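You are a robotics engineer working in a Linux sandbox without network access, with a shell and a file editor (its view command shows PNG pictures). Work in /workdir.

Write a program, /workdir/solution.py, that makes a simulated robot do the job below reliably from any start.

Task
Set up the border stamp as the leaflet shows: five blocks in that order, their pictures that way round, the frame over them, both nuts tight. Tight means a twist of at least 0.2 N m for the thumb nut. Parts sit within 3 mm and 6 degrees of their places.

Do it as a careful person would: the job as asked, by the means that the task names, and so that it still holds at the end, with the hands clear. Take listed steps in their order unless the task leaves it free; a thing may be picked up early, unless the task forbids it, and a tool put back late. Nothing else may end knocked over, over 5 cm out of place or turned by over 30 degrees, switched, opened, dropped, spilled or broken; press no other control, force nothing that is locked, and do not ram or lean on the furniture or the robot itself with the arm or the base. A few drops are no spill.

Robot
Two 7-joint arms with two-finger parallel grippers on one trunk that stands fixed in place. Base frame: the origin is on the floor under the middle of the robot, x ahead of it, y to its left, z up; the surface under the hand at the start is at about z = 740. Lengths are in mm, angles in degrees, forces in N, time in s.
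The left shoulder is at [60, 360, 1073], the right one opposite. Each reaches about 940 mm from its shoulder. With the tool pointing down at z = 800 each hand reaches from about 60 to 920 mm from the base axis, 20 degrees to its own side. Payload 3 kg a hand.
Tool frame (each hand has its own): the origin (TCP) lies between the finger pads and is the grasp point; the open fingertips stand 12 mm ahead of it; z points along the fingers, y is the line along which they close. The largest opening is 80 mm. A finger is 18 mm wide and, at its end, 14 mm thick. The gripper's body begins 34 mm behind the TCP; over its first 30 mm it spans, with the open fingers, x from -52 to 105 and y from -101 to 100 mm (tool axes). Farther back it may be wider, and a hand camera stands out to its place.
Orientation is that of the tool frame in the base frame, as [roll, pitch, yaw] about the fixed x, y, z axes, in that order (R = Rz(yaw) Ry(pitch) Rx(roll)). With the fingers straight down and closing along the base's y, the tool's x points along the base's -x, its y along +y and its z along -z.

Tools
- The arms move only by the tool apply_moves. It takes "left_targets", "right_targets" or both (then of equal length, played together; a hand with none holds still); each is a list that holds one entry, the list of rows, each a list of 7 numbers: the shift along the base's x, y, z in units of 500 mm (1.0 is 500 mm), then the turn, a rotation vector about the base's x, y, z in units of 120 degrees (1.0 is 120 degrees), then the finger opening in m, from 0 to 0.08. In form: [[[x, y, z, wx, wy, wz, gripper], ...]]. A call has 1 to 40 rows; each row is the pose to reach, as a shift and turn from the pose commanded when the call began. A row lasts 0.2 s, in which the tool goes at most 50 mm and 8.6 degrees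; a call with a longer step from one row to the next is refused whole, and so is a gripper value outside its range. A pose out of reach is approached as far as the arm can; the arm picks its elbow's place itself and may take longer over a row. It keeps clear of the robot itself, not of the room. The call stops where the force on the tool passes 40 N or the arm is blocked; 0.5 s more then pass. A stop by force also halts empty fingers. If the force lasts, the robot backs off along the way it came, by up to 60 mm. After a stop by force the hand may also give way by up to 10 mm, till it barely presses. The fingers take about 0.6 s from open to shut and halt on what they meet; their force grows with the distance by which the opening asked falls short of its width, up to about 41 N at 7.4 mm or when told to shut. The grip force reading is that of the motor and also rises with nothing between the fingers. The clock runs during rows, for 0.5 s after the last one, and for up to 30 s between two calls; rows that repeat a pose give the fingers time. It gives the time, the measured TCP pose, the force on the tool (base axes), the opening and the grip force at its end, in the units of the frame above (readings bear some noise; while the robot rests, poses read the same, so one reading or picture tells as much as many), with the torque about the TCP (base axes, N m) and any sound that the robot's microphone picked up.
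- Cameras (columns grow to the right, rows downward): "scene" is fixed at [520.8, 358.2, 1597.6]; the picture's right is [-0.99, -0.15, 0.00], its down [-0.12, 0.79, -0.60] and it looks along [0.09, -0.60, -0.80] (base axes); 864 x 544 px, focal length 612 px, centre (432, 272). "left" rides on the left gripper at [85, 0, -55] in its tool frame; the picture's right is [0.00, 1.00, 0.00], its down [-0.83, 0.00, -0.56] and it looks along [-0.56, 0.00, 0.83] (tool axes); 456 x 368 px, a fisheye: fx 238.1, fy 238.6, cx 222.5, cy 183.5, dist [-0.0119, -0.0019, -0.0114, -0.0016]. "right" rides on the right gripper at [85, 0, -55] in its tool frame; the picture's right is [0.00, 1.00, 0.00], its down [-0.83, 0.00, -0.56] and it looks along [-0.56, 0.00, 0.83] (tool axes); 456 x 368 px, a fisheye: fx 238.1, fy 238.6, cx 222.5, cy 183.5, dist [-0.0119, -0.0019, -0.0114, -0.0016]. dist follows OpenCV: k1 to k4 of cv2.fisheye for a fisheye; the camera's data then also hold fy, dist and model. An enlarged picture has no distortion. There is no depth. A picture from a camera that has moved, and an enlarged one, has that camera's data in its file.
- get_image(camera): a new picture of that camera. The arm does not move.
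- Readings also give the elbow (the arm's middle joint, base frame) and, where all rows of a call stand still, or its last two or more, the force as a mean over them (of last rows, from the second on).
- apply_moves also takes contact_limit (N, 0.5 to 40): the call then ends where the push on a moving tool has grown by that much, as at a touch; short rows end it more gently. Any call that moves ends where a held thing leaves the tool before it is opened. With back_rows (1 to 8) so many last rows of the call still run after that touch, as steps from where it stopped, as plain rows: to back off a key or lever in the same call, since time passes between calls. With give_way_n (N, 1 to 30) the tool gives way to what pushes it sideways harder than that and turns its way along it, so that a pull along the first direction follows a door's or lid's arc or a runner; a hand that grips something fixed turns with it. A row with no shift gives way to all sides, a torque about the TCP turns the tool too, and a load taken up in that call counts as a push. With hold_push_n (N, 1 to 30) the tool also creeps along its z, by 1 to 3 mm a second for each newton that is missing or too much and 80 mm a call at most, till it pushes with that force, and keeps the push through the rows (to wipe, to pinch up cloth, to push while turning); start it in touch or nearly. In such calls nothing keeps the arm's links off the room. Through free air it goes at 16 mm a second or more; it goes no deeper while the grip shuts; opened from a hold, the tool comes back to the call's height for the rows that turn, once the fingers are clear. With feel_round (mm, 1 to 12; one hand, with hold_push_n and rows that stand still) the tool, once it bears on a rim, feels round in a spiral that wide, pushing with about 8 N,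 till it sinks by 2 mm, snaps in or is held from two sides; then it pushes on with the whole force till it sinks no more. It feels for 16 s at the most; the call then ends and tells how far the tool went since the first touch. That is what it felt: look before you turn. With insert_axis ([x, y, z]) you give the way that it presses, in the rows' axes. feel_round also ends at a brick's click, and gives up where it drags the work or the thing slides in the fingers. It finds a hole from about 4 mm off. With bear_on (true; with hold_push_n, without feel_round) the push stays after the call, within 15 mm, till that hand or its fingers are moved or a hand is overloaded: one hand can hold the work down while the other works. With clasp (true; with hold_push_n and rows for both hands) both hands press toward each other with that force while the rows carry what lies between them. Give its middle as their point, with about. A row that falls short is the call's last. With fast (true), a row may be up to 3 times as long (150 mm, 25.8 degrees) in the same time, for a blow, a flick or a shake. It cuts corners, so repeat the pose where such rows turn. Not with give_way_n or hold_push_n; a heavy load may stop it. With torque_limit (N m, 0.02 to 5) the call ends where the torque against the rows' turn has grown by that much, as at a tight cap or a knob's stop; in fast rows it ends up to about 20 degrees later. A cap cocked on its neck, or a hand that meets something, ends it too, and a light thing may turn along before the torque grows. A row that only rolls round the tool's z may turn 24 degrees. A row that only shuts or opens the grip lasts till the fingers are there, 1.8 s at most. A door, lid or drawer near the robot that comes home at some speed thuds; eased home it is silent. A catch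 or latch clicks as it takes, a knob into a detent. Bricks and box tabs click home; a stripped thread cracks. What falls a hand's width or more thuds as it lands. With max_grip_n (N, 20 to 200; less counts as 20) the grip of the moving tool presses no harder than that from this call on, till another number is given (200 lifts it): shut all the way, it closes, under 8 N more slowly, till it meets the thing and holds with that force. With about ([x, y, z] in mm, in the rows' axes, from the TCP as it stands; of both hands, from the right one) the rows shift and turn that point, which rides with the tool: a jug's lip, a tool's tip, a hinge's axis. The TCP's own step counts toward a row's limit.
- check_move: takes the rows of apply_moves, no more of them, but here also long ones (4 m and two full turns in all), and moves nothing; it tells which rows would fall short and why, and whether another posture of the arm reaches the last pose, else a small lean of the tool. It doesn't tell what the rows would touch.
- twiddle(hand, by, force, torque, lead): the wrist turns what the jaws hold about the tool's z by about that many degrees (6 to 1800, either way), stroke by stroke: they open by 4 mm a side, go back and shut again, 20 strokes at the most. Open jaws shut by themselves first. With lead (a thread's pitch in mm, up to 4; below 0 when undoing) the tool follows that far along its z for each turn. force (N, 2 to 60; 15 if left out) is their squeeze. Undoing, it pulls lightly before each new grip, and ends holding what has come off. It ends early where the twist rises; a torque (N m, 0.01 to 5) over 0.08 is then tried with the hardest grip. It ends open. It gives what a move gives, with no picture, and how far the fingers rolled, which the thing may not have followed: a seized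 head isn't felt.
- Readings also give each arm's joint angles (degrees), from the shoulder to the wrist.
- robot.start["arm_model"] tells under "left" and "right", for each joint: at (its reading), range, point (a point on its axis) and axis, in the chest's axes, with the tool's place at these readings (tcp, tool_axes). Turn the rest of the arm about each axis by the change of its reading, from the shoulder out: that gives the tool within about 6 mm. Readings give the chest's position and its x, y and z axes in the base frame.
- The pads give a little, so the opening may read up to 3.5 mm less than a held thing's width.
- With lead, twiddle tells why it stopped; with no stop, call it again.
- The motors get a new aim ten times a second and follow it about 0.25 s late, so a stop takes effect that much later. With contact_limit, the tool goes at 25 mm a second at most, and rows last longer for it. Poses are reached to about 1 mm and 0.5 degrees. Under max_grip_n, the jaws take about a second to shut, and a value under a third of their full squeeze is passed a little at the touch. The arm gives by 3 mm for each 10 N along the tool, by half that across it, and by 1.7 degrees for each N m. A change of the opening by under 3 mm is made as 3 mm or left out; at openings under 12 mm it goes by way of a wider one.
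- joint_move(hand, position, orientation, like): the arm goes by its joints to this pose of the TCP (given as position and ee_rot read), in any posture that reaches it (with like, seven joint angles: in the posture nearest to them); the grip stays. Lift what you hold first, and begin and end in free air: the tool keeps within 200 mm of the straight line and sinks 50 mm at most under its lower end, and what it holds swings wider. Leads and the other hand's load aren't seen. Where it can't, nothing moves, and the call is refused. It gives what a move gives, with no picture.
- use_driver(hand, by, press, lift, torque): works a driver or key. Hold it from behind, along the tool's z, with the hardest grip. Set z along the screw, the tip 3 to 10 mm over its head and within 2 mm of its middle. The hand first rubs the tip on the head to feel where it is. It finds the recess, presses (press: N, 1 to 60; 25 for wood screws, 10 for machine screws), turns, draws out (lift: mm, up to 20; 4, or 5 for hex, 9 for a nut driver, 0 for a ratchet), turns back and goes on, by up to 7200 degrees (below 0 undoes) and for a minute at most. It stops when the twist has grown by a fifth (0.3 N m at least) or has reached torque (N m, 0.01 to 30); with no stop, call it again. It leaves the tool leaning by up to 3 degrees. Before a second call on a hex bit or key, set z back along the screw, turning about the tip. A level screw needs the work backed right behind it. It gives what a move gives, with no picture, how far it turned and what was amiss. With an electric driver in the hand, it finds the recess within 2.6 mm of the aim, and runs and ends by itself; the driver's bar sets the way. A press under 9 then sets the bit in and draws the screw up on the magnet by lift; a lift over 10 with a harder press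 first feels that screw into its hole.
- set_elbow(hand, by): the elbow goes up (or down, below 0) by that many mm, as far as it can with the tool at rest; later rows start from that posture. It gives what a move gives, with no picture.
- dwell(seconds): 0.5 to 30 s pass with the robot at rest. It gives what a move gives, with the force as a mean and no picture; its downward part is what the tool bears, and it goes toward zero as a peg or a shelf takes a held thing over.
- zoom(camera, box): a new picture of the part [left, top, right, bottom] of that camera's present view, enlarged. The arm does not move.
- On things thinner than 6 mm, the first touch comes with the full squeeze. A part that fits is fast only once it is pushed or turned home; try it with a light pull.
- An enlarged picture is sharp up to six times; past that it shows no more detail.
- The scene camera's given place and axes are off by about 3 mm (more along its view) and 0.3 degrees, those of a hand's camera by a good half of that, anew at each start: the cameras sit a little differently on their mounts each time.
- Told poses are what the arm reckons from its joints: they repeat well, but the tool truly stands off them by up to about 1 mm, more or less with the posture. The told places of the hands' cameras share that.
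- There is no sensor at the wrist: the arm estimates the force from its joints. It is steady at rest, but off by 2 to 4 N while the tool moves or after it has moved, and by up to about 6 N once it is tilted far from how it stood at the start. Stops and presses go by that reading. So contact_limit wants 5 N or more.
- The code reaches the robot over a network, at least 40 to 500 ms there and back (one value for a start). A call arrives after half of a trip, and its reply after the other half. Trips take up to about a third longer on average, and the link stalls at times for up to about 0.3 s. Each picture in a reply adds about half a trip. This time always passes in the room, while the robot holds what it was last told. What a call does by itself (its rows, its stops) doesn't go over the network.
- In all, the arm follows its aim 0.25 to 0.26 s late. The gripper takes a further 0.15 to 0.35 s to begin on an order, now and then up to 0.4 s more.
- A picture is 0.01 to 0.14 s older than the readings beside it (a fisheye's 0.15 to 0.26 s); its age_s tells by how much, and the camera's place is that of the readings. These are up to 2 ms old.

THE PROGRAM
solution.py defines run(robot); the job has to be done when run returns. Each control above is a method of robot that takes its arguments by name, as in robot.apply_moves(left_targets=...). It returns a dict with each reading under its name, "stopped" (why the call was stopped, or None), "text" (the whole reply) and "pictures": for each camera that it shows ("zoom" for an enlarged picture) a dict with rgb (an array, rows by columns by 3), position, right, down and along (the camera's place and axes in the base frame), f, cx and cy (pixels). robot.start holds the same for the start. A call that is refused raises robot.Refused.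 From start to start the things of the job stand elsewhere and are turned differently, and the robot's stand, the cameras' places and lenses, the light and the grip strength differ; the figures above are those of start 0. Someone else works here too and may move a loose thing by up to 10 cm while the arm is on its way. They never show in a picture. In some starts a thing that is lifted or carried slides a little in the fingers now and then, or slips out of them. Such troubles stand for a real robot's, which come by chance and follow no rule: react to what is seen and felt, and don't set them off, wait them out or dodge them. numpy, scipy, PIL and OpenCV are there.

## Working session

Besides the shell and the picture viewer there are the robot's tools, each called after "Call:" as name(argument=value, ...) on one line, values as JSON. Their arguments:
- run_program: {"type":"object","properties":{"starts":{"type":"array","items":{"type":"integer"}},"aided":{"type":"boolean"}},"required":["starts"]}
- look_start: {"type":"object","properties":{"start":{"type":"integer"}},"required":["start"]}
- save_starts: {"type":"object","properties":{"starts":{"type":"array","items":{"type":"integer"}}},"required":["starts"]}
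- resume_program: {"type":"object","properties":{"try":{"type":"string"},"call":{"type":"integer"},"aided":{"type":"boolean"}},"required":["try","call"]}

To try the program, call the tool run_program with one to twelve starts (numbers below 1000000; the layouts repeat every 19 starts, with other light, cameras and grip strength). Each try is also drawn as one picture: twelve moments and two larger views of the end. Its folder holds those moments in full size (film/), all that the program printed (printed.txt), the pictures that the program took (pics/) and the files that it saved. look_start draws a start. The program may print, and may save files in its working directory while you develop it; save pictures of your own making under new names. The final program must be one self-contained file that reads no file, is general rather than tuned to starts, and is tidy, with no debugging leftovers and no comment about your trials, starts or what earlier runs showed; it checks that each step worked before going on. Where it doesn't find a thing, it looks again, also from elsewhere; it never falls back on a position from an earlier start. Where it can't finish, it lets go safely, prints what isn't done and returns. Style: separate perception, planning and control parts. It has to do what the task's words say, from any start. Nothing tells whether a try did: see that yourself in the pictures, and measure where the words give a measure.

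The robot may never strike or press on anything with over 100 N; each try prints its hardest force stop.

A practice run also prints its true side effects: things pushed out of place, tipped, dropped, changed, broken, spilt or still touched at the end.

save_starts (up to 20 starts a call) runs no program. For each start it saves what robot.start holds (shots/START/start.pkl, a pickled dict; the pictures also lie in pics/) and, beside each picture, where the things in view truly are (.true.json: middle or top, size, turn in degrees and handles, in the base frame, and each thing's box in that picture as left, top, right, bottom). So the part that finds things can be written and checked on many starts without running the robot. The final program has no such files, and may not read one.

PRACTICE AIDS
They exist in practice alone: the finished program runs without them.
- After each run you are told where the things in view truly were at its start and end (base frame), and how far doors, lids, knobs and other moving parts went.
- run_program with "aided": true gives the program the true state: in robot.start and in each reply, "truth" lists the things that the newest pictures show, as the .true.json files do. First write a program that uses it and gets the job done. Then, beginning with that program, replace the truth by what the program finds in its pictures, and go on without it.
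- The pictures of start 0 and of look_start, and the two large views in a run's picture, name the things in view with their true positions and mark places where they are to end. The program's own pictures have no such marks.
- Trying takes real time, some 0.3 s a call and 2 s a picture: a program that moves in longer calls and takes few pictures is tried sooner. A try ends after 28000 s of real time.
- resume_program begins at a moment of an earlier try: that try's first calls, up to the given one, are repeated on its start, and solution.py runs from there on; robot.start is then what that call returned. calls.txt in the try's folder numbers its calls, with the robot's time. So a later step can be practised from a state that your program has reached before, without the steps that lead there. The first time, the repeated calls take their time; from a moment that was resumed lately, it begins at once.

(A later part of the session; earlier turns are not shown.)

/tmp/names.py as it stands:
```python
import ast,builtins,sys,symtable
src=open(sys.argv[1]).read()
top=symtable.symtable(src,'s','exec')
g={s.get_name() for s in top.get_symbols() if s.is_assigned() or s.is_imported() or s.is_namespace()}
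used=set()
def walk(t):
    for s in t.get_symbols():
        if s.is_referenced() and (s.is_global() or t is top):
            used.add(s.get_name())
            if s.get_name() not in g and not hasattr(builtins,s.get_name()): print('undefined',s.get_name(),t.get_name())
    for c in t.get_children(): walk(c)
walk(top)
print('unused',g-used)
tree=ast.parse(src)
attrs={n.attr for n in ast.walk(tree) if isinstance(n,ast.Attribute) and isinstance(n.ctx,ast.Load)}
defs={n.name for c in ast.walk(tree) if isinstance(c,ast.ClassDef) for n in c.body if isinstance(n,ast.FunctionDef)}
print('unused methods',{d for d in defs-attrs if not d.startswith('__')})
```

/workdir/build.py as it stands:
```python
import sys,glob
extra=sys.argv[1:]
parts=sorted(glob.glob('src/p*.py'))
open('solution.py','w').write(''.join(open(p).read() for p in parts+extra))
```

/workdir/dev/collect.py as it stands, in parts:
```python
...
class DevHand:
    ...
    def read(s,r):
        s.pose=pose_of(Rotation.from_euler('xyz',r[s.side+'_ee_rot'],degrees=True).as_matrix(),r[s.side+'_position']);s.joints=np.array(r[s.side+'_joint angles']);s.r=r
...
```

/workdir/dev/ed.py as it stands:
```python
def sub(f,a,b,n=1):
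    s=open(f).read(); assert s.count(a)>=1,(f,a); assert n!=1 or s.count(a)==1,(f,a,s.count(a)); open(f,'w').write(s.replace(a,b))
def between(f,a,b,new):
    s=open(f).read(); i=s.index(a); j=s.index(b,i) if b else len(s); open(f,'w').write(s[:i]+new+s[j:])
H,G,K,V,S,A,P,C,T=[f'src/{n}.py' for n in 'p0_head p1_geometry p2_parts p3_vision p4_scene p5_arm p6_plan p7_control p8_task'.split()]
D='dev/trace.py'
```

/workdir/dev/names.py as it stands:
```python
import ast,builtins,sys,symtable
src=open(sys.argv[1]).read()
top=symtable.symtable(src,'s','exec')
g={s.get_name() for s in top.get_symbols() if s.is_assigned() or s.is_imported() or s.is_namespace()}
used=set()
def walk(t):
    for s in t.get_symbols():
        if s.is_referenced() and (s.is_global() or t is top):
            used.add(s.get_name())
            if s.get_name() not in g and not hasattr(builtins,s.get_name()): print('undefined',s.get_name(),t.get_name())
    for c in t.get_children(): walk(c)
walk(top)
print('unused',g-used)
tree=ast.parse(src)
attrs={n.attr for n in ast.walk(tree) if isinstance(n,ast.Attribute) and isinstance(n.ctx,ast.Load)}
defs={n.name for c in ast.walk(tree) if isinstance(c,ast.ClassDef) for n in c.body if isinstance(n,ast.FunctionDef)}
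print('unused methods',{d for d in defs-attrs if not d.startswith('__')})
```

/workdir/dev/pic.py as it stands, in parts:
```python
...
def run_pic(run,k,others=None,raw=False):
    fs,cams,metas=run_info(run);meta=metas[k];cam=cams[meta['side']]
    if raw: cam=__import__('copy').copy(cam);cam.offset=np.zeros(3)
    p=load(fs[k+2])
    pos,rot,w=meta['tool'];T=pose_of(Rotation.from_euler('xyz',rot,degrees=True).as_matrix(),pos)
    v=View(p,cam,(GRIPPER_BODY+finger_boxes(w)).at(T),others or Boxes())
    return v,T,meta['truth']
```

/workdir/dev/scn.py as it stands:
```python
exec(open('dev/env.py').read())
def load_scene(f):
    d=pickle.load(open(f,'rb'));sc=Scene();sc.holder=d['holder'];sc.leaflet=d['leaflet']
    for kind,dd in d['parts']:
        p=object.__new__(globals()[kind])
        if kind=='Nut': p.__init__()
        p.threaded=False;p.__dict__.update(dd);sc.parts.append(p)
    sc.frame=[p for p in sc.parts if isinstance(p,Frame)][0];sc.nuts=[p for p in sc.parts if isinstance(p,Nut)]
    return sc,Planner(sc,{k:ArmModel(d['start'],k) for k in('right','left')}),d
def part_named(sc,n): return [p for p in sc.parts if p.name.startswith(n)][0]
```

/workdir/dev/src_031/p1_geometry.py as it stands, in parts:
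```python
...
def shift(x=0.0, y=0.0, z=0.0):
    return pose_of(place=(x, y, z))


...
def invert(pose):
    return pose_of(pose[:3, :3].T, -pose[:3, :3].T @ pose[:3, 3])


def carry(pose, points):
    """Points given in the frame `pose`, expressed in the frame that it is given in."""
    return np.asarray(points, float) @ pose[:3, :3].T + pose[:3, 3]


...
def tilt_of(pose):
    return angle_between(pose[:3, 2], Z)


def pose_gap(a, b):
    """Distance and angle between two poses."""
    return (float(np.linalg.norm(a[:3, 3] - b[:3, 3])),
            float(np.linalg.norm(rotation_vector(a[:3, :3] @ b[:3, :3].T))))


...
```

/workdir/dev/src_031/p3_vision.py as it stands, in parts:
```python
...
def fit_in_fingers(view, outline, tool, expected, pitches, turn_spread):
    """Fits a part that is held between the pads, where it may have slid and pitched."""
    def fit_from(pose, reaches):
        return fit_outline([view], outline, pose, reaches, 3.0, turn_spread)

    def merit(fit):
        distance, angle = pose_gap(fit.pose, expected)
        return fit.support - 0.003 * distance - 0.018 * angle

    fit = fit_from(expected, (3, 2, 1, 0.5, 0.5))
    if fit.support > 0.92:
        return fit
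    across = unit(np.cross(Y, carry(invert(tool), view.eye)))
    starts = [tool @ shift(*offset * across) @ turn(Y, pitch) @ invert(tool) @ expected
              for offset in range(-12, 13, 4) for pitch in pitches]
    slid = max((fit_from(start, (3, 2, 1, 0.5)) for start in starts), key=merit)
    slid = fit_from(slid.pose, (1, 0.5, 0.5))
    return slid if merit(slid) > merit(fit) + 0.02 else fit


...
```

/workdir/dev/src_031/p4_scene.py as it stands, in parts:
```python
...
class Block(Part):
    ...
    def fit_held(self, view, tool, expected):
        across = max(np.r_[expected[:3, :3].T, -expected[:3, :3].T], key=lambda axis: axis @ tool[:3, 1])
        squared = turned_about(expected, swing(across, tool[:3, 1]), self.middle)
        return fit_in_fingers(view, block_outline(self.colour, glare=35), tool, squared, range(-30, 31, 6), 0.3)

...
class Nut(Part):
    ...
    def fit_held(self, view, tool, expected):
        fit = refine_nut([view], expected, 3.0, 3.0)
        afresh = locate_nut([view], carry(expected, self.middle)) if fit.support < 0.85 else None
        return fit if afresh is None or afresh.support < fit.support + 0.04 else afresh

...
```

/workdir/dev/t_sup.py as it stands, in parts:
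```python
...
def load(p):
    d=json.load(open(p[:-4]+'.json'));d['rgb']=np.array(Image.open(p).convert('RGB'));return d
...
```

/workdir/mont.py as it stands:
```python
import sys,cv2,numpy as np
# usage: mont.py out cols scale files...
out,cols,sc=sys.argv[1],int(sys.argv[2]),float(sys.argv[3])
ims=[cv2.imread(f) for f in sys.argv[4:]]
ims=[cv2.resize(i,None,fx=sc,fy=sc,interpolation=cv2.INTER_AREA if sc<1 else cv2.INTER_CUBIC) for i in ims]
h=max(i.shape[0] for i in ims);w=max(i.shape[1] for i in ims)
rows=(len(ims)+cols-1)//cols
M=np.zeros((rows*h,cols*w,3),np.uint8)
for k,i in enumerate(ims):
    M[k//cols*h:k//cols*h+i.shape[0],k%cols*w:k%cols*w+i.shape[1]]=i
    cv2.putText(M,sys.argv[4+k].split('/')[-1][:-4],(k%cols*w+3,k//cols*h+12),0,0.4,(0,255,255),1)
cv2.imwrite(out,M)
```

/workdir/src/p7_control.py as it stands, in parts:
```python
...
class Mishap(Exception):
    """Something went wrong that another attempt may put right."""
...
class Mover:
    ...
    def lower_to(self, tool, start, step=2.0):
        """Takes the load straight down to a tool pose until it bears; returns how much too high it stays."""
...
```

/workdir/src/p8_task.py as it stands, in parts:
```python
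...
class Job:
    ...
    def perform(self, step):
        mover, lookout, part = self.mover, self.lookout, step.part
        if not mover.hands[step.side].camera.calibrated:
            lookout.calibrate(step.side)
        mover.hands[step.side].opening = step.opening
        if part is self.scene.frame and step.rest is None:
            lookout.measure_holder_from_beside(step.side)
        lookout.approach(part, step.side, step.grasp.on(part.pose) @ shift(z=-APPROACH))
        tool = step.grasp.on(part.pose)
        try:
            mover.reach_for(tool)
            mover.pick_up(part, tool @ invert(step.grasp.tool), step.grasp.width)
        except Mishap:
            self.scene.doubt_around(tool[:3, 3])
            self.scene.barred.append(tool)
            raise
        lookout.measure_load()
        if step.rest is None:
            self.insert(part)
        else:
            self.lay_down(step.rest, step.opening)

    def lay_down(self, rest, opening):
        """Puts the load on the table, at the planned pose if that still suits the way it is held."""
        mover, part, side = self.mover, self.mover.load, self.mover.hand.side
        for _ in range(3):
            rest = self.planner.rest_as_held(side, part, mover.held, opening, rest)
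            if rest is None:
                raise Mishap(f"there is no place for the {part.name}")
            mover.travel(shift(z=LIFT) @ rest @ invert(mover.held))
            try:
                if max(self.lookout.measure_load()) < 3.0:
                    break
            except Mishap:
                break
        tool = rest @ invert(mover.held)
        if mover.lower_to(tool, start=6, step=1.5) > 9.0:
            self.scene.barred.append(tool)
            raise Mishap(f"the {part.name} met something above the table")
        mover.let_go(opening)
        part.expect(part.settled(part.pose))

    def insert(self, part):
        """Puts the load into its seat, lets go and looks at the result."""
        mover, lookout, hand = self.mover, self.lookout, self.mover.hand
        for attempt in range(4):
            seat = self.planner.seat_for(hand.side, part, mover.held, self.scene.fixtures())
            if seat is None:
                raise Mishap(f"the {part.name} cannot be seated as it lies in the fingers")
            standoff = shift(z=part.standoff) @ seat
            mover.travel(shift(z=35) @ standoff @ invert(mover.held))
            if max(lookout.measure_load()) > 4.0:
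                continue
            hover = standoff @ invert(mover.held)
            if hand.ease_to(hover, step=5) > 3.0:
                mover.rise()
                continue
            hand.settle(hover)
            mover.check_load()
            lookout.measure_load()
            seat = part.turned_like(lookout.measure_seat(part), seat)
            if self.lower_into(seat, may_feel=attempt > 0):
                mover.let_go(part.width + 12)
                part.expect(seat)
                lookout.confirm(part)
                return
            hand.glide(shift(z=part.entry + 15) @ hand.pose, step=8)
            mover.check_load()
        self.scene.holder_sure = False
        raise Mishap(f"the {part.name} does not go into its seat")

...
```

Call:
run_program(starts=[103,76,77,79,81,84,85,87], aided=true)

```text
start 103: the program ran to its end; ended at 857 s after 413 calls; force stops 0; side effects: none; picture: runs/034_start103/film.png
truly, at the start (base frame, mm): orange carrot block middle [734.0, -272.0, 767.0], turned -164.0 degrees; yellow flower block middle [658.0, 53.0, 767.0], turned -29.0 degrees; pink rabbit block middle [611.0, -384.0, 767.0], turned -46.0 degrees; blue egg block middle [788.0, -131.0, 760.0], turned 77.0 degrees; red heart block middle [668.0, 146.0, 767.0], turned 22.0 degrees; clamp frame middle [566.0, -149.0, 759.0], turned -90.0 degrees; thumb nut middle [577.0, 147.0, 754.0], turned 81.0 degrees; thumb nut middle [715.0, -356.0, 754.0], turned -56.0 degrees; green star block middle [653.0, -329.0, 767.0], turned -90.0 degrees; stamp holder middle [648.0, -149.0, 779.0], turned -90.0 degrees; stamp kit board middle [648.0, -149.0, 763.0], turned -90.0 degrees
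truly, at the end (base frame, mm): orange carrot block middle [647.0, -98.0, 805.0], turned -90.0 degrees; yellow flower block middle [647.0, -124.0, 805.0], turned -90.0 degrees; pink rabbit block middle [647.0, -150.0, 805.0], turned -90.0 degrees; blue egg block middle [647.0, -176.0, 805.0], turned -90.0 degrees; red heart block middle [647.0, -202.0, 805.0], turned -90.0 degrees; clamp frame middle [647.0, -150.0, 795.0], turned -90.0 degrees; thumb nut middle [647.0, -50.0, 805.0], turned 144.0 degrees; thumb nut middle [647.0, -250.0, 805.0], turned -58.0 degrees; green star block middle [652.0, -330.0, 767.0], turned -90.0 degrees
Trying again, as the yellow block lies otherwise than it did.
Trying again, as the yellow block lies otherwise than it did.
The stamp is set up and both nuts are tight.

start 76: the program ran to its end; ended at 888 s after 412 calls; force stops 0; side effects: none; picture: runs/034_start76/film.png
truly, at the start (base frame, mm): orange carrot block middle [732.0, -254.0, 767.0], turned -67.0 degrees; yellow flower block middle [755.0, -51.0, 767.0], turned 174.0 degrees; pink rabbit block middle [669.0, -468.0, 767.0], turned -167.0 degrees; blue egg block middle [666.0, 19.0, 767.0], turned 66.0 degrees; red heart block middle [744.0, 77.0, 767.0], turned -151.0 degrees; clamp frame middle [566.0, -149.0, 759.0], turned -90.0 degrees; thumb nut middle [547.0, 72.0, 754.0], turned -133.0 degrees; thumb nut middle [765.0, -402.0, 754.0], turned 77.0 degrees; green star block middle [653.0, -329.0, 767.0], turned -90.0 degrees; stamp holder middle [648.0, -149.0, 779.0], turned -90.0 degrees; stamp kit board middle [648.0, -149.0, 763.0], turned -90.0 degrees
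truly, at the end (base frame, mm): orange carrot block middle [648.0, -98.0, 805.0], turned -90.0 degrees; yellow flower block middle [648.0, -124.0, 805.0], turned 90.0 degrees; pink rabbit block middle [648.0, -150.0, 805.0], turned -90.0 degrees; blue egg block middle [648.0, -176.0, 805.0], turned -90.0 degrees; red heart block middle [648.0, -202.0, 805.0], turned -90.0 degrees; clamp frame middle [648.0, -151.0, 795.0], turned -90.0 degrees; thumb nut middle [648.0, -50.0, 805.0], turned -97.0 degrees; thumb nut middle [648.0, -250.0, 805.0], turned 146.0 degrees; green star block middle [653.0, -329.0, 767.0], turned -90.0 degrees
The stamp is set up and both nuts are tight.

start 77: the program ran to its end; ended at 1012 s after 479 calls; force stops 0; side effects: none; picture: runs/034_start77/film.png
truly, at the start (base frame, mm): orange carrot block middle [837.0, -269.0, 760.0], turned -80.0 degrees; yellow flower block middle [752.0, 126.0, 767.0], turned 140.0 degrees; pink rabbit block middle [779.0, -362.0, 767.0], turned -46.0 degrees; blue egg block middle [791.0, -160.0, 767.0], turned -170.0 degrees; red heart block middle [806.0, 105.0, 767.0], turned 153.0 degrees; clamp frame middle [616.0, -149.0, 759.0], turned -90.0 degrees; thumb nut middle [642.0, 101.0, 754.0], turned 1.0 degrees; thumb nut middle [572.0, -422.0, 751.0], turned 164.0 degrees; green star block middle [703.0, -329.0, 767.0], turned -90.0 degrees; stamp holder middle [698.0, -149.0, 779.0], turned -90.0 degrees; stamp kit board middle [698.0, -149.0, 763.0], turned -90.0 degrees
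truly, at the end (base frame, mm): orange carrot block middle [698.0, -98.0, 805.0], turned -90.0 degrees; yellow flower block middle [697.0, -123.0, 805.0], turned 90.0 degrees; pink rabbit block middle [697.0, -149.0, 805.0], turned -90.0 degrees; blue egg block middle [697.0, -175.0, 805.0], turned -90.0 degrees; red heart block middle [697.0, -201.0, 805.0], turned -90.0 degrees; clamp frame middle [697.0, -150.0, 795.0], turned -90.0 degrees; thumb nut middle [697.0, -49.0, 805.0], turned 33.0 degrees; thumb nut middle [698.0, -249.0, 805.0], turned -178.0 degrees; green star block middle [703.0, -329.0, 767.0], turned -90.0 degrees
Trying again, as the red block has slipped out of the fingers.
The stamp is set up and both nuts are tight.

start 79: the program ran to its end; ended at 877 s after 421 calls; force stops 0; side effects: none; picture: runs/034_start79/film.png
truly, at the start (base frame, mm): orange carrot block middle [794.0, -333.0, 767.0], turned 74.0 degrees; yellow flower block middle [769.0, -206.0, 767.0], turned -1.0 degrees; pink rabbit block middle [759.0, -409.0, 767.0], turned 12.0 degrees; blue egg block middle [717.0, 212.0, 751.0], turned 117.0 degrees; red heart block middle [789.0, 23.0, 767.0], turned -18.0 degrees; clamp frame middle [616.0, -149.0, 759.0], turned -90.0 degrees; thumb nut middle [675.0, 81.0, 754.0], turned -147.0 degrees; thumb nut middle [587.0, -339.0, 754.0], turned 124.0 degrees; green star block middle [703.0, -329.0, 767.0], turned -90.0 degrees; stamp holder middle [698.0, -149.0, 779.0], turned -90.0 degrees; stamp kit board middle [698.0, -149.0, 763.0], turned -90.0 degrees
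truly, at the end (base frame, mm): orange carrot block middle [698.0, -98.0, 805.0], turned -90.0 degrees; yellow flower block middle [699.0, -123.0, 805.0], turned 90.0 degrees; pink rabbit block middle [699.0, -149.0, 805.0], turned -90.0 degrees; blue egg block middle [699.0, -175.0, 805.0], turned -90.0 degrees; red heart block middle [698.0, -201.0, 805.0], turned -90.0 degrees; clamp frame middle [698.0, -150.0, 795.0], turned -90.0 degrees; thumb nut middle [698.0, -49.0, 805.0], turned -85.0 degrees; thumb nut middle [698.0, -249.0, 805.0], turned -174.0 degrees; green star block middle [703.0, -329.0, 767.0], turned -90.0 degrees
Trying again, as the blue block lies otherwise than it did.
The stamp is set up and both nuts are tight.

start 81: the program ran to its end; ended at 1172 s after 553 calls; force stops 0; side effects: none; picture: runs/034_start81/film.png
truly, at the start (base frame, mm): orange carrot block middle [539.0, -430.0, 767.0], turned -74.0 degrees; yellow flower block middle [756.0, 13.0, 767.0], turned -19.0 degrees; pink rabbit block middle [605.0, -342.0, 767.0], turned 154.0 degrees; blue egg block middle [709.0, 76.0, 767.0], turned -31.0 degrees; red heart block middle [707.0, -147.0, 767.0], turned -127.0 degrees; clamp frame middle [566.0, -149.0, 759.0], turned -90.0 degrees; thumb nut middle [702.0, -261.0, 754.0], turned -136.0 degrees; thumb nut middle [512.0, -308.0, 747.0], turned 85.0 degrees; green star block middle [653.0, -329.0, 767.0], turned -90.0 degrees; stamp holder middle [648.0, -149.0, 779.0], turned -90.0 degrees; stamp kit board middle [648.0, -149.0, 763.0], turned -90.0 degrees
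truly, at the end (base frame, mm): orange carrot block middle [649.0, -98.0, 805.0], turned -90.0 degrees; yellow flower block middle [648.0, -123.0, 805.0], turned 90.0 degrees; pink rabbit block middle [648.0, -149.0, 805.0], turned -90.0 degrees; blue egg block middle [648.0, -176.0, 805.0], turned -90.0 degrees; red heart block middle [648.0, -201.0, 805.0], turned -90.0 degrees; clamp frame middle [649.0, -149.0, 795.0], turned -90.0 degrees; thumb nut middle [649.0, -49.0, 805.0], turned -76.0 degrees; thumb nut middle [648.0, -249.0, 805.0], turned 62.0 degrees; green star block middle [653.0, -329.0, 767.0], turned -90.0 degrees
Trying again, as the orange block has slipped out of the fingers.
Trying again, as the orange block cannot be made out in the fingers.
Trying again, as the orange block met something above the table.
Trying again, as the orange block met something above the table.
Trying again, as the yellow block has slipped out of the fingers.
Trying again, as the red block has slipped out of the fingers.
Trying again, as the red block lies otherwise than it did.
The stamp is set up and both nuts are tight.

start 84: the program ran to its end; ended at 811 s after 384 calls; force stops 0; side effects: none; picture: runs/034_start84/film.png
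truly, at the start (base frame, mm): orange carrot block middle [734.0, -272.0, 767.0], turned -164.0 degrees; yellow flower block middle [658.0, 53.0, 767.0], turned -29.0 degrees; pink rabbit block middle [611.0, -384.0, 767.0], turned -46.0 degrees; blue egg block middle [788.0, -131.0, 760.0], turned 77.0 degrees; red heart block middle [668.0, 146.0, 767.0], turned 22.0 degrees; clamp frame middle [566.0, -149.0, 759.0], turned -90.0 degrees; thumb nut middle [577.0, 147.0, 754.0], turned 81.0 degrees; thumb nut middle [715.0, -356.0, 754.0], turned -56.0 degrees; green star block middle [653.0, -329.0, 767.0], turned -90.0 degrees; stamp holder middle [648.0, -149.0, 779.0], turned -90.0 degrees; stamp kit board middle [648.0, -149.0, 763.0], turned -90.0 degrees
truly, at the end (base frame, mm): orange carrot block middle [648.0, -98.0, 805.0], turned -90.0 degrees; yellow flower block middle [648.0, -123.0, 805.0], turned -90.0 degrees; pink rabbit block middle [648.0, -149.0, 805.0], turned -90.0 degrees; blue egg block middle [648.0, -175.0, 805.0], turned -90.0 degrees; red heart block middle [648.0, -201.0, 805.0], turned -90.0 degrees; clamp frame middle [648.0, -150.0, 795.0], turned -90.0 degrees; thumb nut middle [647.0, -49.0, 805.0], turned 150.0 degrees; thumb nut middle [647.0, -249.0, 805.0], turned -2.0 degrees; green star block middle [653.0, -329.0, 767.0], turned -90.0 degrees
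The stamp is set up and both nuts are tight.

start 85: the program ran to its end; ended at 1084 s after 549 calls; force stops 0; side effects: none; picture: runs/034_start85/film.png
truly, at the start (base frame, mm): orange carrot block middle [583.0, -463.0, 767.0], turned -11.0 degrees; yellow flower block middle [728.0, -198.0, 767.0], turned -109.0 degrees; pink rabbit block middle [508.0, -118.0, 760.0], turned -171.0 degrees; blue egg block middle [711.0, -13.0, 767.0], turned -51.0 degrees; red heart block middle [717.0, 113.0, 767.0], turned -16.0 degrees; clamp frame middle [566.0, -149.0, 759.0], turned -90.0 degrees; thumb nut middle [554.0, 64.0, 754.0], turned -130.0 degrees; thumb nut middle [533.0, -294.0, 754.0], turned -38.0 degrees; green star block middle [653.0, -329.0, 767.0], turned -90.0 degrees; stamp holder middle [648.0, -149.0, 779.0], turned -90.0 degrees; stamp kit board middle [648.0, -149.0, 763.0], turned -90.0 degrees
truly, at the end (base frame, mm): orange carrot block middle [649.0, -98.0, 805.0], turned -90.0 degrees; yellow flower block middle [649.0, -124.0, 805.0], turned -90.0 degrees; pink rabbit block middle [649.0, -150.0, 805.0], turned -90.0 degrees; blue egg block middle [649.0, -176.0, 805.0], turned -90.0 degrees; red heart block middle [649.0, -202.0, 805.0], turned -90.0 degrees; clamp frame middle [650.0, -150.0, 795.0], turned -90.0 degrees; thumb nut middle [649.0, -50.0, 805.0], turned -85.0 degrees; thumb nut middle [649.0, -250.0, 805.0], turned -4.0 degrees; green star block middle [654.0, -329.0, 767.0], turned -90.0 degrees
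Trying again, as the pink block has slipped out of the fingers.
Trying again, as the pink block has slipped out of the fingers.
Trying again, as the pink block lies otherwise than it did.
Trying again, as the pink block has slipped out of the fingers.
Trying again, as the pink block lies otherwise than it did.
Trying again, as the frame has slipped out of the fingers.
The stamp is set up and both nuts are tight.

start 87: the program ran to its end; ended at 836 s after 394 calls; force stops 0; side effects: none; picture: runs/034_start87/film.png
truly, at the start (base frame, mm): orange carrot block middle [661.0, -469.0, 767.0], turned 60.0 degrees; yellow flower block middle [794.0, -211.0, 760.0], turned -155.0 degrees; pink rabbit block middle [709.0, -295.0, 767.0], turned -105.0 degrees; blue egg block middle [718.0, -180.0, 767.0], turned -7.0 degrees; red heart block middle [757.0, -5.0, 767.0], turned -168.0 degrees; clamp frame middle [566.0, -149.0, 759.0], turned -90.0 degrees; thumb nut middle [600.0, 4.0, 754.0], turned 86.0 degrees; thumb nut middle [543.0, -438.0, 754.0], turned -105.0 degrees; green star block middle [653.0, -329.0, 767.0], turned -90.0 degrees; stamp holder middle [648.0, -149.0, 779.0], turned -90.0 degrees; stamp kit board middle [648.0, -149.0, 763.0], turned -90.0 degrees
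truly, at the end (base frame, mm): orange carrot block middle [650.0, -97.0, 805.0], turned -90.0 degrees; yellow flower block middle [649.0, -123.0, 805.0], turned -90.0 degrees; pink rabbit block middle [649.0, -149.0, 805.0], turned -90.0 degrees; blue egg block middle [650.0, -175.0, 805.0], turned -90.0 degrees; red heart block middle [650.0, -201.0, 805.0], turned -90.0 degrees; clamp frame middle [649.0, -148.0, 795.0], turned -90.0 degrees; thumb nut middle [649.0, -49.0, 805.0], turned 54.0 degrees; thumb nut middle [650.0, -249.0, 805.0], turned -57.0 degrees; green star block middle [654.0, -329.0, 767.0], turned -90.0 degrees
Trying again, as the red block is not where it was.
The stamp is set up and both nuts are tight.
```

```bash
cd /workdir; for d in runs/034_*; do grep -B4 PROBE $d/out.txt | grep -E "PROBE|push|load" | sed 's/^\[[^]]*\]//; s/yaw.*w / w/' | tr '\n' '|' | cut -c1-420; echo; done; echo; python3 - <<'EOF'
import glob,re
for f in sorted(glob.glob('runs/034_*/out.txt')):
    L=[l.split('] ',1)[1].strip() for l in open(f) if '] ' in l];cur=None;p=[]
    for l in L:
        if l.startswith('STEP'): cur=l[5:18]+l[-6:]
        if l.startswith('push'): p.append(l[5:])
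        if l.startswith('lowered'):
            if len(p)>1 or float(l[8:])>1.5: print(f.split('/')[1],cur,p,l)
            p=[]
EOF
```

```text
   push z819.9 short3.0 F0.8 True|  load h0.99 [0.4 0. ] err[-1.4 -0.3 -0.3]  w26.2|  PROBE True felt -0.0 seen -0.3|   push z821.1 short3.4 F0.5 True|  load h0.99 [0.2 0.1] err[-0.8 -0.8 -0.1]  w25.9|  PROBE True felt 0.4 seen 0.4|

   push z819.9 short3.0 F0.7 True|  load h0.99 [0.3 0.1] err[-0.6 -1.2 -0.2]  w26.0|  PROBE True felt 0.0 seen -0.2|   push z821.1 short3.4 F0.8 True|  load h1.00 [0.3 0. ] err[-0.1 -0.8  0.4]  w26.0|  PROBE True felt 0.4 seen 0.6|

   push z821.5 short3.5 F-1.3 True|  load h1.00 [0.7 0.1] err[ 0.3 -0.8  0.1]  w25.4|  PROBE True felt 0.5 seen 0.0|   push z824.0 short6.6 F-1.2 True|   push z820.8 short3.4 F0.0 True|  load h1.00 [0.5 0.1] err[-1.  -0.2 -0.3]  w26.0|  PROBE True felt 0.4 seen -0.1|

   push z821.1 short3.1 F1.0 True|  load h1.00 [0.2 0.1] err[-0.3 -1.5  0.2]  w25.9|  PROBE True felt 0.1 seen 0.1|   push z820.3 short2.7 F-0.2 True|  load h0.99 [0.3 0.1] err[ 0.2 -0.5 -0. ]  w25.9|  PROBE True felt -0.3 seen -0.3|

   push z820.7 short3.4 F0.7 True|  load h0.97 [0.5 0.7] err[ 0.3 -1.2 -0.1]  w25.7|  PROBE True felt 0.4 seen 0.1|   push z824.9 short3.5 F1.5 True|  load h1.00 [0.2 0.3] err[ 0.3 -1.5  0. ]  w26.0|  PROBE True felt 0.5 seen 0.6|

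   push z820.8 short2.9 F1.5 True|  load h0.99 [0.3 0.1] err[ 0.2 -0.  -0.1]  w26.3|  PROBE True felt -0.2 seen 0.1|   push z819.9 short3.4 F1.6 True|  load h1.00 [0.4 0.4] err[-0.6  0.1  0.1]  w26.3|  PROBE True felt 0.4 seen 0.5|

   push z820.7 short3.1 F1.5 True|  load h1.00 [0.6 0.2] err[ 0.4 -2.   0.1]  w26.0|  PROBE True felt 0.1 seen 0.1|   push z821.1 short3.4 F1.0 True|  load h1.00 [0.4 0. ] err[ 0.6 -2.  -0.1]  w25.6|  PROBE True felt 0.4 seen 0.6|

   push z820.6 short3.1 F0.3 True|  load h1.00 [0.4 0.1] err[ 0.7 -0.  -0.2]  w25.9|  PROBE True felt 0.1 seen 0.0|   push z820.7 short3.7 F1.4 True|  load h0.98 [0.3 0.1] err[ 1.1  0.6 -0.1]  w25.9|  PROBE True felt 0.7 seen 0.4|


034_start77 right nut rig1 seat ['z824.0 short6.6 F-1.2 True', 'z820.8 short3.4 F0.0 True'] lowered 0.4
034_start81 orange block 5 seat [] lowered 17.3
034_start81 orange block 5 seat [] lowered 16.9
```

```bash
cd /workdir && grep -n -B6 -A22 "MISHAP the orange block cannot" runs/034_start81/out.txt | cut -c1-150
```

```text
32-[77 p27 t134]  see pink block 1 r1.00 [ 605. -343.  767.] err[ 0.1 -0.8  0.3] yaw-0 tilt0/0 
33-[79 p28 t136]  see right nut 1 r0.98 [ 512. -309.  748.] err[ 0.4 -1.2  0.5] yaw85 tilt0/0 
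34-[81 p29 t140]  see right nut 2 r0.99 [ 513. -309.  747.] err[ 1.  -0.9  0. ] yaw85 tilt0/0 
35-[81 p29 t140] STEP orange block right lean10 w20 skew0 open35 seat
36-[84 p30 t147]  see orange block 1 r1.00 [ 539. -430.  767.] err[ 0.4 -1.2  0.3] yaw1 tilt0/0 
37-[91 p30 t159]  picked w 19.2
38:[92 p31 t159] MISHAP the orange block cannot be made out in the fingers
39-[96 p32 t168]  lowered 17.3
40-[100 p33 t177]  lowered 16.9
41-[103 p34 t181]  load h0.53 h0.54 h0.58 h0.87 [16.1  0.2] err[-0.3 -1.3  0.3] yaw-1 tilt0/2 w 19.2
42-[105 p35 t184]  load h0.98 [1. 0.] err[ 0.1 -1.3 -0.7] yaw-0 tilt0/2 w 19.2
43-[110 p35 t193]   push z783.7 short2.9 F0.5 True
44-[110 p35 t193]  lowered -0.2
45-[115 p36 t201]  see orange block 1 r1.00 [ 465. -449.  760.] err[-0.3 -1.4  0.3] yaw-0 tilt0/0 
46-[115 p36 t201] STEP orange block right lean0 w20 skew0 open35 seat
47-[117 p37 t202]  see orange block 1 r1.00 [ 465. -449.  760.] err[-0.  -1.3  0.2] yaw-0 tilt0/0 
48-[124 p37 t215]  picked w 19.8
49-[125 p38 t215]  load h0.94 [1.4 0.1] err[ 0.6 -0.6 -0.2] yaw-0 tilt0/0 w 19.8
50-[127 p39 t218]  load h1.00 [0.5 0. ] err[ 0.4 -0.5 -0.4] yaw-0 tilt0/0 w 19.8
51-[132 p40 t225]  load h0.94 [0.4 0. ] err[ 1.  -0.1 -1. ] yaw0 tilt0/0 w 19.8
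52-[133 p41 t225]   _measure_holder 0.87 [ 648.7 -149.1  792.8] -89.8 [([648.0, -149.0], -90.0)]
53-[138 p41 t233]   push z812.7 short2.4 F5.6 False
54-[138 p41 t233]  lowered -0.6
55-[141 p42 t237]  see orange block 1 r1.00 [648. -97. 804.] err[ 0.3 -1.1 -0.4] yaw0 tilt0/0 
56-[141 p42 t237] STEP yellow block right lean0 w20 skew0 open35 seat
57-[143 p43 t242]  see yellow block 1 r1.00 [758.  13. 767.] err[ 1.7 -0.3  0.8] yaw-180 tilt0/0 
58-[150 p43 t254]    stopped: apply_moves stopped in row 4 (right hand): the held thing left the tool; the commanded pose is now the measured one 
59-[151 p43 t256] MISHAP the yellow block has slipped out of the fingers
60-[154 p44 t259]  see yellow block 1 l1.00 [757.  13. 767.] err[ 1.3 -0.3  1. ] yaw-180 tilt0/0 
```

```bash
cd /workdir; cat dev/pic.py; cat dev/env.py; grep -l "cannot be made out in the fingers" runs/02[6-9]*/out.txt runs/03*/out.txt | while read f; do grep -H "cannot be made out in the fingers" $f | cut -c1-110; done; python3 mont.py tmp.png 3 0.7 $(python3 - <<'EOF'
import glob
a=sorted(glob.glob('runs/034_start81/pics/*.png'));b=sorted(glob.glob('runs/030_start58/pics/*.png'))
print(a[31+2],a[32+2],a[34+2],b[59+2],b[60+2],b[61+2])
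EOF
)
```

```text
import sys;sys.path.append(".")
exec(open('dev/scn.py').read())
from dev.util import load
from functools import lru_cache
@lru_cache(None)
def run_info(run):
    fs=sorted(glob.glob(f'{run}/pics/*.png'));cams={s:Camera(load([f for f in fs[:3] if s in f][0])) for s in('right','left')}
    ds=sorted(glob.glob(f'{run}/scene_*.pkl'),key=lambda f:int('0'+''.join(c for c in f.split('scene_')[-1] if c.isdigit())))
    if ds:
        for s,o in pickle.load(open(ds[-1],'rb'))['offsets'].items(): cams[s].offset=o
    return fs,cams,{m['k']:m for m in pickle.load(open(f'{run}/meta.pkl','rb'))}
def run_pic(run,k,others=None,raw=False):
    fs,cams,metas=run_info(run);meta=metas[k];cam=cams[meta['side']]
    if raw: cam=__import__('copy').copy(cam);cam.offset=np.zeros(3)
    p=load(fs[k+2])
    pos,rot,w=meta['tool'];T=pose_of(Rotation.from_euler('xyz',rot,degrees=True).as_matrix(),pos)
    v=View(p,cam,(GRIPPER_BODY+finger_boxes(w)).at(T),others or Boxes())
    return v,T,meta['truth']
import sys,pickle,time,glob
exec(''.join(open(p).read() for p in sorted(glob.glob('src/p*.py'))))
np.set_printoptions(suppress=True,linewidth=200,precision=2)
def mkview(p,T,off=(0,0,0),w=80): return View(p,np.array(off,float),(GRIPPER_BODY+finger_boxes(w)).at(T))
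def draw(v,outline,pose,im=None,col=(0,255,255)):
    im=np.ascontiguousarray(v.rgb.clip(0,255).astype('u1')) if im is None else im
    for e in outline(carry(invert(pose),v.eye)):
        P=carry(pose,e.points)
        if len(P)==0: continue
        for u in v.project(P[v.shows(P)]): im[int(round(u[1])),int(round(u[0]))]=col
    return im
runs/026_start10/out.txt:[214 p61 t329] MISHAP the blue block cannot be made out in the fingers
runs/028_start42/out.txt:[54 p23 t93] MISHAP the red block cannot be made out in the fingers
runs/028_start48/out.txt:[55 p23 t96] MISHAP the blue block cannot be made out in the fingers
runs/030_start58/out.txt:[226 p59 t358] MISHAP the red block cannot be made out in the fingers
runs/034_start81/out.txt:[92 p31 t159] MISHAP the orange block cannot be made out in the fingers
```

View /workdir/tmp.png

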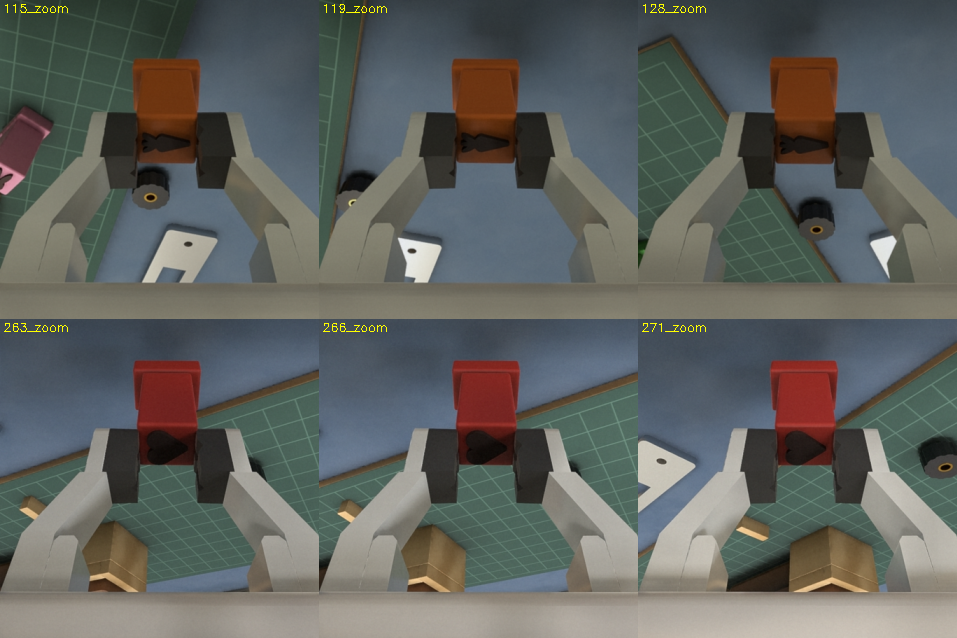

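```bash
cd /workdir && python3 - <<'EOF'
exec(open('dev/ed.py').read())
sub(V,"""              for offset in range(-12, 13, 4) for pitch in pitches]
""","""              for offset in range(-12, 13, 4) for pitch in pitches]
    starts += [shift(z=-drop) @ expected for drop in range(8, 25, 4)]
""")
sub(V,"""        return fit.support - 0.003 * distance - 0.018 * angle""","""        return fit.support - 0.003 * distance - 0.018 * angle""")
sub(T,"""        mover, part, side = self.mover, self.mover.load, self.mover.hand.side
        for _ in range(3):
""","""        mover, part, side = self.mover, self.mover.load, self.mover.hand.side
        may_hang_lower_by = 9.0
        for _ in range(3):
""")
sub(T,"""            except Mishap:
                break
        tool = rest @ invert(mover.held)
        if mover.lower_to(tool, start=6, step=1.5) > 9.0:
""","""            except Mishap:
                may_hang_lower_by = 25.0
                break
        tool = rest @ invert(mover.held)
        if mover.lower_to(tool, start=6, step=1.5) > may_hang_lower_by:
""")
EOF
cat > dev/t_drop.py <<'EOF'
exec(open('dev/pic.py').read())
for run,n,ks,col in (('runs/034_start81',92,(31,32,33,34),'orange'),('runs/030_start58',226,(59,60,61),'red'),('runs/028_start42',54,(23,),'red'),('runs/028_start48',55,(23,),'blue')):
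    d=pickle.load(open(f'{run}/scene_{n}.pkl','rb'));b=Block(col)
    for k in ks:
        v,T,tr=run_pic(run,k);e=T@d['held'];t=time.time()
        f=b.fit_held(v,T,e);tt=[x for x in tr if x['name'].startswith(col)][0]
        print(run,k,round(f.support,2),np.round(pose_gap(f.pose,e),1),(carry(f.pose,19.6*Z)-tt['centre']).round(1),round(tilt_of(f.pose)),tt['tilt'],f'{time.time()-t:.1f}s')
EOF
python3 dev/t_drop.py; head -30 dev/t_held_data.py
```

```text
runs/034_start81 31 0.98 [17.2  0.2] [ 1.  -1.3 -0.7] 0 4 1.0s
runs/034_start81 32 0.95 [17.3  0.2] [ 0.7 -0.2 -0.8] 0 4 0.9s
runs/034_start81 33 0.98 [17.1  0.2] [ 0.1 -1.1 -0.6] 0 3 0.9s
runs/034_start81 34 0.95 [17.   0.2] [ 0.1 -0.3 -0.6] 0 2 1.0s
runs/030_start58 59 0.92 [20.8  0.1] [ 1.8 -0.5 -0.1] 0 6 1.0s
runs/030_start58 60 0.94 [20.8  0.1] [ 2.  -0.9 -1. ] 0 5 1.1s
runs/030_start58 61 0.99 [20.8  0.1] [ 1.2 -0.6 -0.3] 0 5 0.9s
runs/028_start42 23 0.57 [2.2 0.3] [ 0.9  3.  -2.1] 92 91 1.0s
runs/028_start48 23 0.0 [1.1 0.2] [ 1.9 -5.9 -0.2] 93 92 1.0s
"""in-hand pictures of upright blocks -> /tmp/held.pkl list of (run,k,colour,truth pose)"""
exec(open('dev/pic.py').read())
import re
out=[]
for run in sorted(glob.glob('runs/02[678]_start*')):
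    metas=run_info(run)[2]
    for l in open(run+'/out.txt'):
        if 'STEP' in l: name=l.split('STEP')[1].split()[:2]
        m=re.match(r'\[\d+ p(\d+) t\d+\]  load',l)
        if m and name[1]=='block':
            k=int(m[1]);t=[t for t in metas[k]['truth'] if t['name'].startswith(name[0])]
            if t and t[0]['tilt']<=1: out.append((run,k,name[0],shift(*t[0]['centre'])@turn(Z,t[0]['yaw'])@shift(z=-19.6)))
pickle.dump(out,open('/tmp/held.pkl','wb'));print(len(out))
```

```bash
cd /workdir && python3 - <<'EOF'
exec(open('dev/ed.py').read())
sub(T,"            self.insert(part)\n","            self.insert(part, step.grasp)\n")
sub(T,"    def insert(self, part):\n","    def insert(self, part, grasp):\n")
sub(T,"""            if seat is None:
                raise Mishap(f"the {part.name} cannot be seated as""","""            if seat is None or pose_gap(mover.held, invert(grasp.tool))[0] > 12.0:
                raise Mishap(f"the {part.name} cannot be seated as""")
EOF
python3 dev/t_held_data.py && cat > dev/t_held2.py <<'EOF'
exec(open('dev/pic.py').read())
data=pickle.load(open('/tmp/held.pkl','rb'));rng=np.random.default_rng(0);E=[]
for run,k,col,P in data[int(sys.argv[1])::2]:
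    v,T,tr=run_pic(run,k);e=shift(*rng.normal(0,.8,3))@P
    f=Block(col).fit_held(v,T,e);d,a=pose_gap(f.pose@shift(z=19),P@shift(z=19));E.append((d,a,f.support))
    if d>4 or f.support<.7: print(run,k,col,round(d,1),round(a,1),round(f.support,2))
E=np.array(E);print(len(E),np.percentile(E[:,0],[50,90,99]),np.percentile(E[:,2],[1,10,50]))
EOF
(timeout 500 python3 dev/t_held2.py 0 > /tmp/h0.txt 2>&1 & timeout 500 python3 dev/t_held2.py 1 > /tmp/h1.txt 2>&1; wait); cat /tmp/h0.txt /tmp/h1.txt; grep -h " load " runs/02[78]_*/out.txt runs/03[04]_*/out.txt | grep -o "\[ *[0-9.]* *[0-9.]* *\] err" | tr -d '[]er' | awk '$1>4' | sort -n | tr '\n' ';'
```

```text
630
315 [1.19 1.73 2.65] [0.89 0.95 1.  ]
315 [1.14 1.72 2.28] [0.88 0.95 1.  ]
4.1 0.1 ;4.3 4.3 ;4.4 0.1 ;4.6 6.  ;6.1 6.  ;6.4 6.  ; 8.1 18.  ;14.4  0.1 ;16.1  0.2 ;17.4  0.2 ;17.4  0.2 ;19.7  6.  ;20.2  0.1 ;
```

```bash
cd /workdir && python3 build.py && awk 'length>120' solution.py; python3 dev/names.py solution.py; rm -rf dev/src_035 && cp -r src dev/src_035; md5sum solution.py; diff -r dev/src_031 src | grep '^[<>]' | cut -c1-130
```

```text
unused {'run'}
unused methods set()
3dbe4003c89259a71d47f60e4582770c  solution.py
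>     starts += [shift(z=-drop) @ expected for drop in range(8, 25, 4)]
<             hand.ease_to(shift(z=-3) @ tool, step, push=7)
>             for _ in range(4):  # a jolt, as of a nut that catches its thread, may stop it before it bears
>                 before = hand.pose[2, 3]
>                 hand.ease_to(shift(z=-3) @ tool, step, push=7)
>                 self.check_load()
>                 if hand.pose[2, 3] < tool[2, 3] + 1.5 or hand.pose[2, 3] > before - 0.5:
>                     break
<             self.insert(part)
>             self.insert(part, step.grasp)
>         may_hang_lower_by = 9.0
>                 may_hang_lower_by = 25.0
<         if mover.lower_to(tool, start=6, step=1.5) > 9.0:
>         if mover.lower_to(tool, start=6, step=1.5) > may_hang_lower_by:
<     def insert(self, part):
>     def insert(self, part, grasp):
<             if seat is None:
>             if seat is None or pose_gap(mover.held, invert(grasp.tool))[0] > 12.0:
<             tool = seat @ invert(mover.held)
<             high = mover.lower_to(tool, start=part.entry + 4)
<             if 2.5 < high < part.entry + 2.5 and attempt:
<                 hand.feel_for_hole(2.0)
<                 mover.check_load()
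<                 high = hand.pose[2, 3] - tool[2, 3]
<             if high < 2.5:
>             if self.lower_into(seat, may_feel=attempt > 0):
> 
>     def lower_into(self, seat, may_feel):
>         """Takes the load down into its seat; tells whether to let go of it there.
> 
>         A nut that has caught its thread would take the holder along if it were lifted again,
>         so it is kept in the fingers only if it is seen to stand above the thread.
>         """
>         mover, part = self.mover, self.mover.load
>         high = mover.lower_to(seat @ invert(mover.held), start=part.entry + 4)
>         if high > 2.5 and isinstance(part, Nut):
>             try:
>                 self.lookout.measure_load()
>             except Mishap:
>                 return True
>             high = part.pose[2, 3] - seat[2, 3]
>         if may_feel and 2.5 < high < part.entry + 2.5:
>             mover.hand.feel_for_hole(2.0)
>             mover.check_load()
>             high = part.pose[2, 3] - seat[2, 3]
>         return high <= 2.5
```

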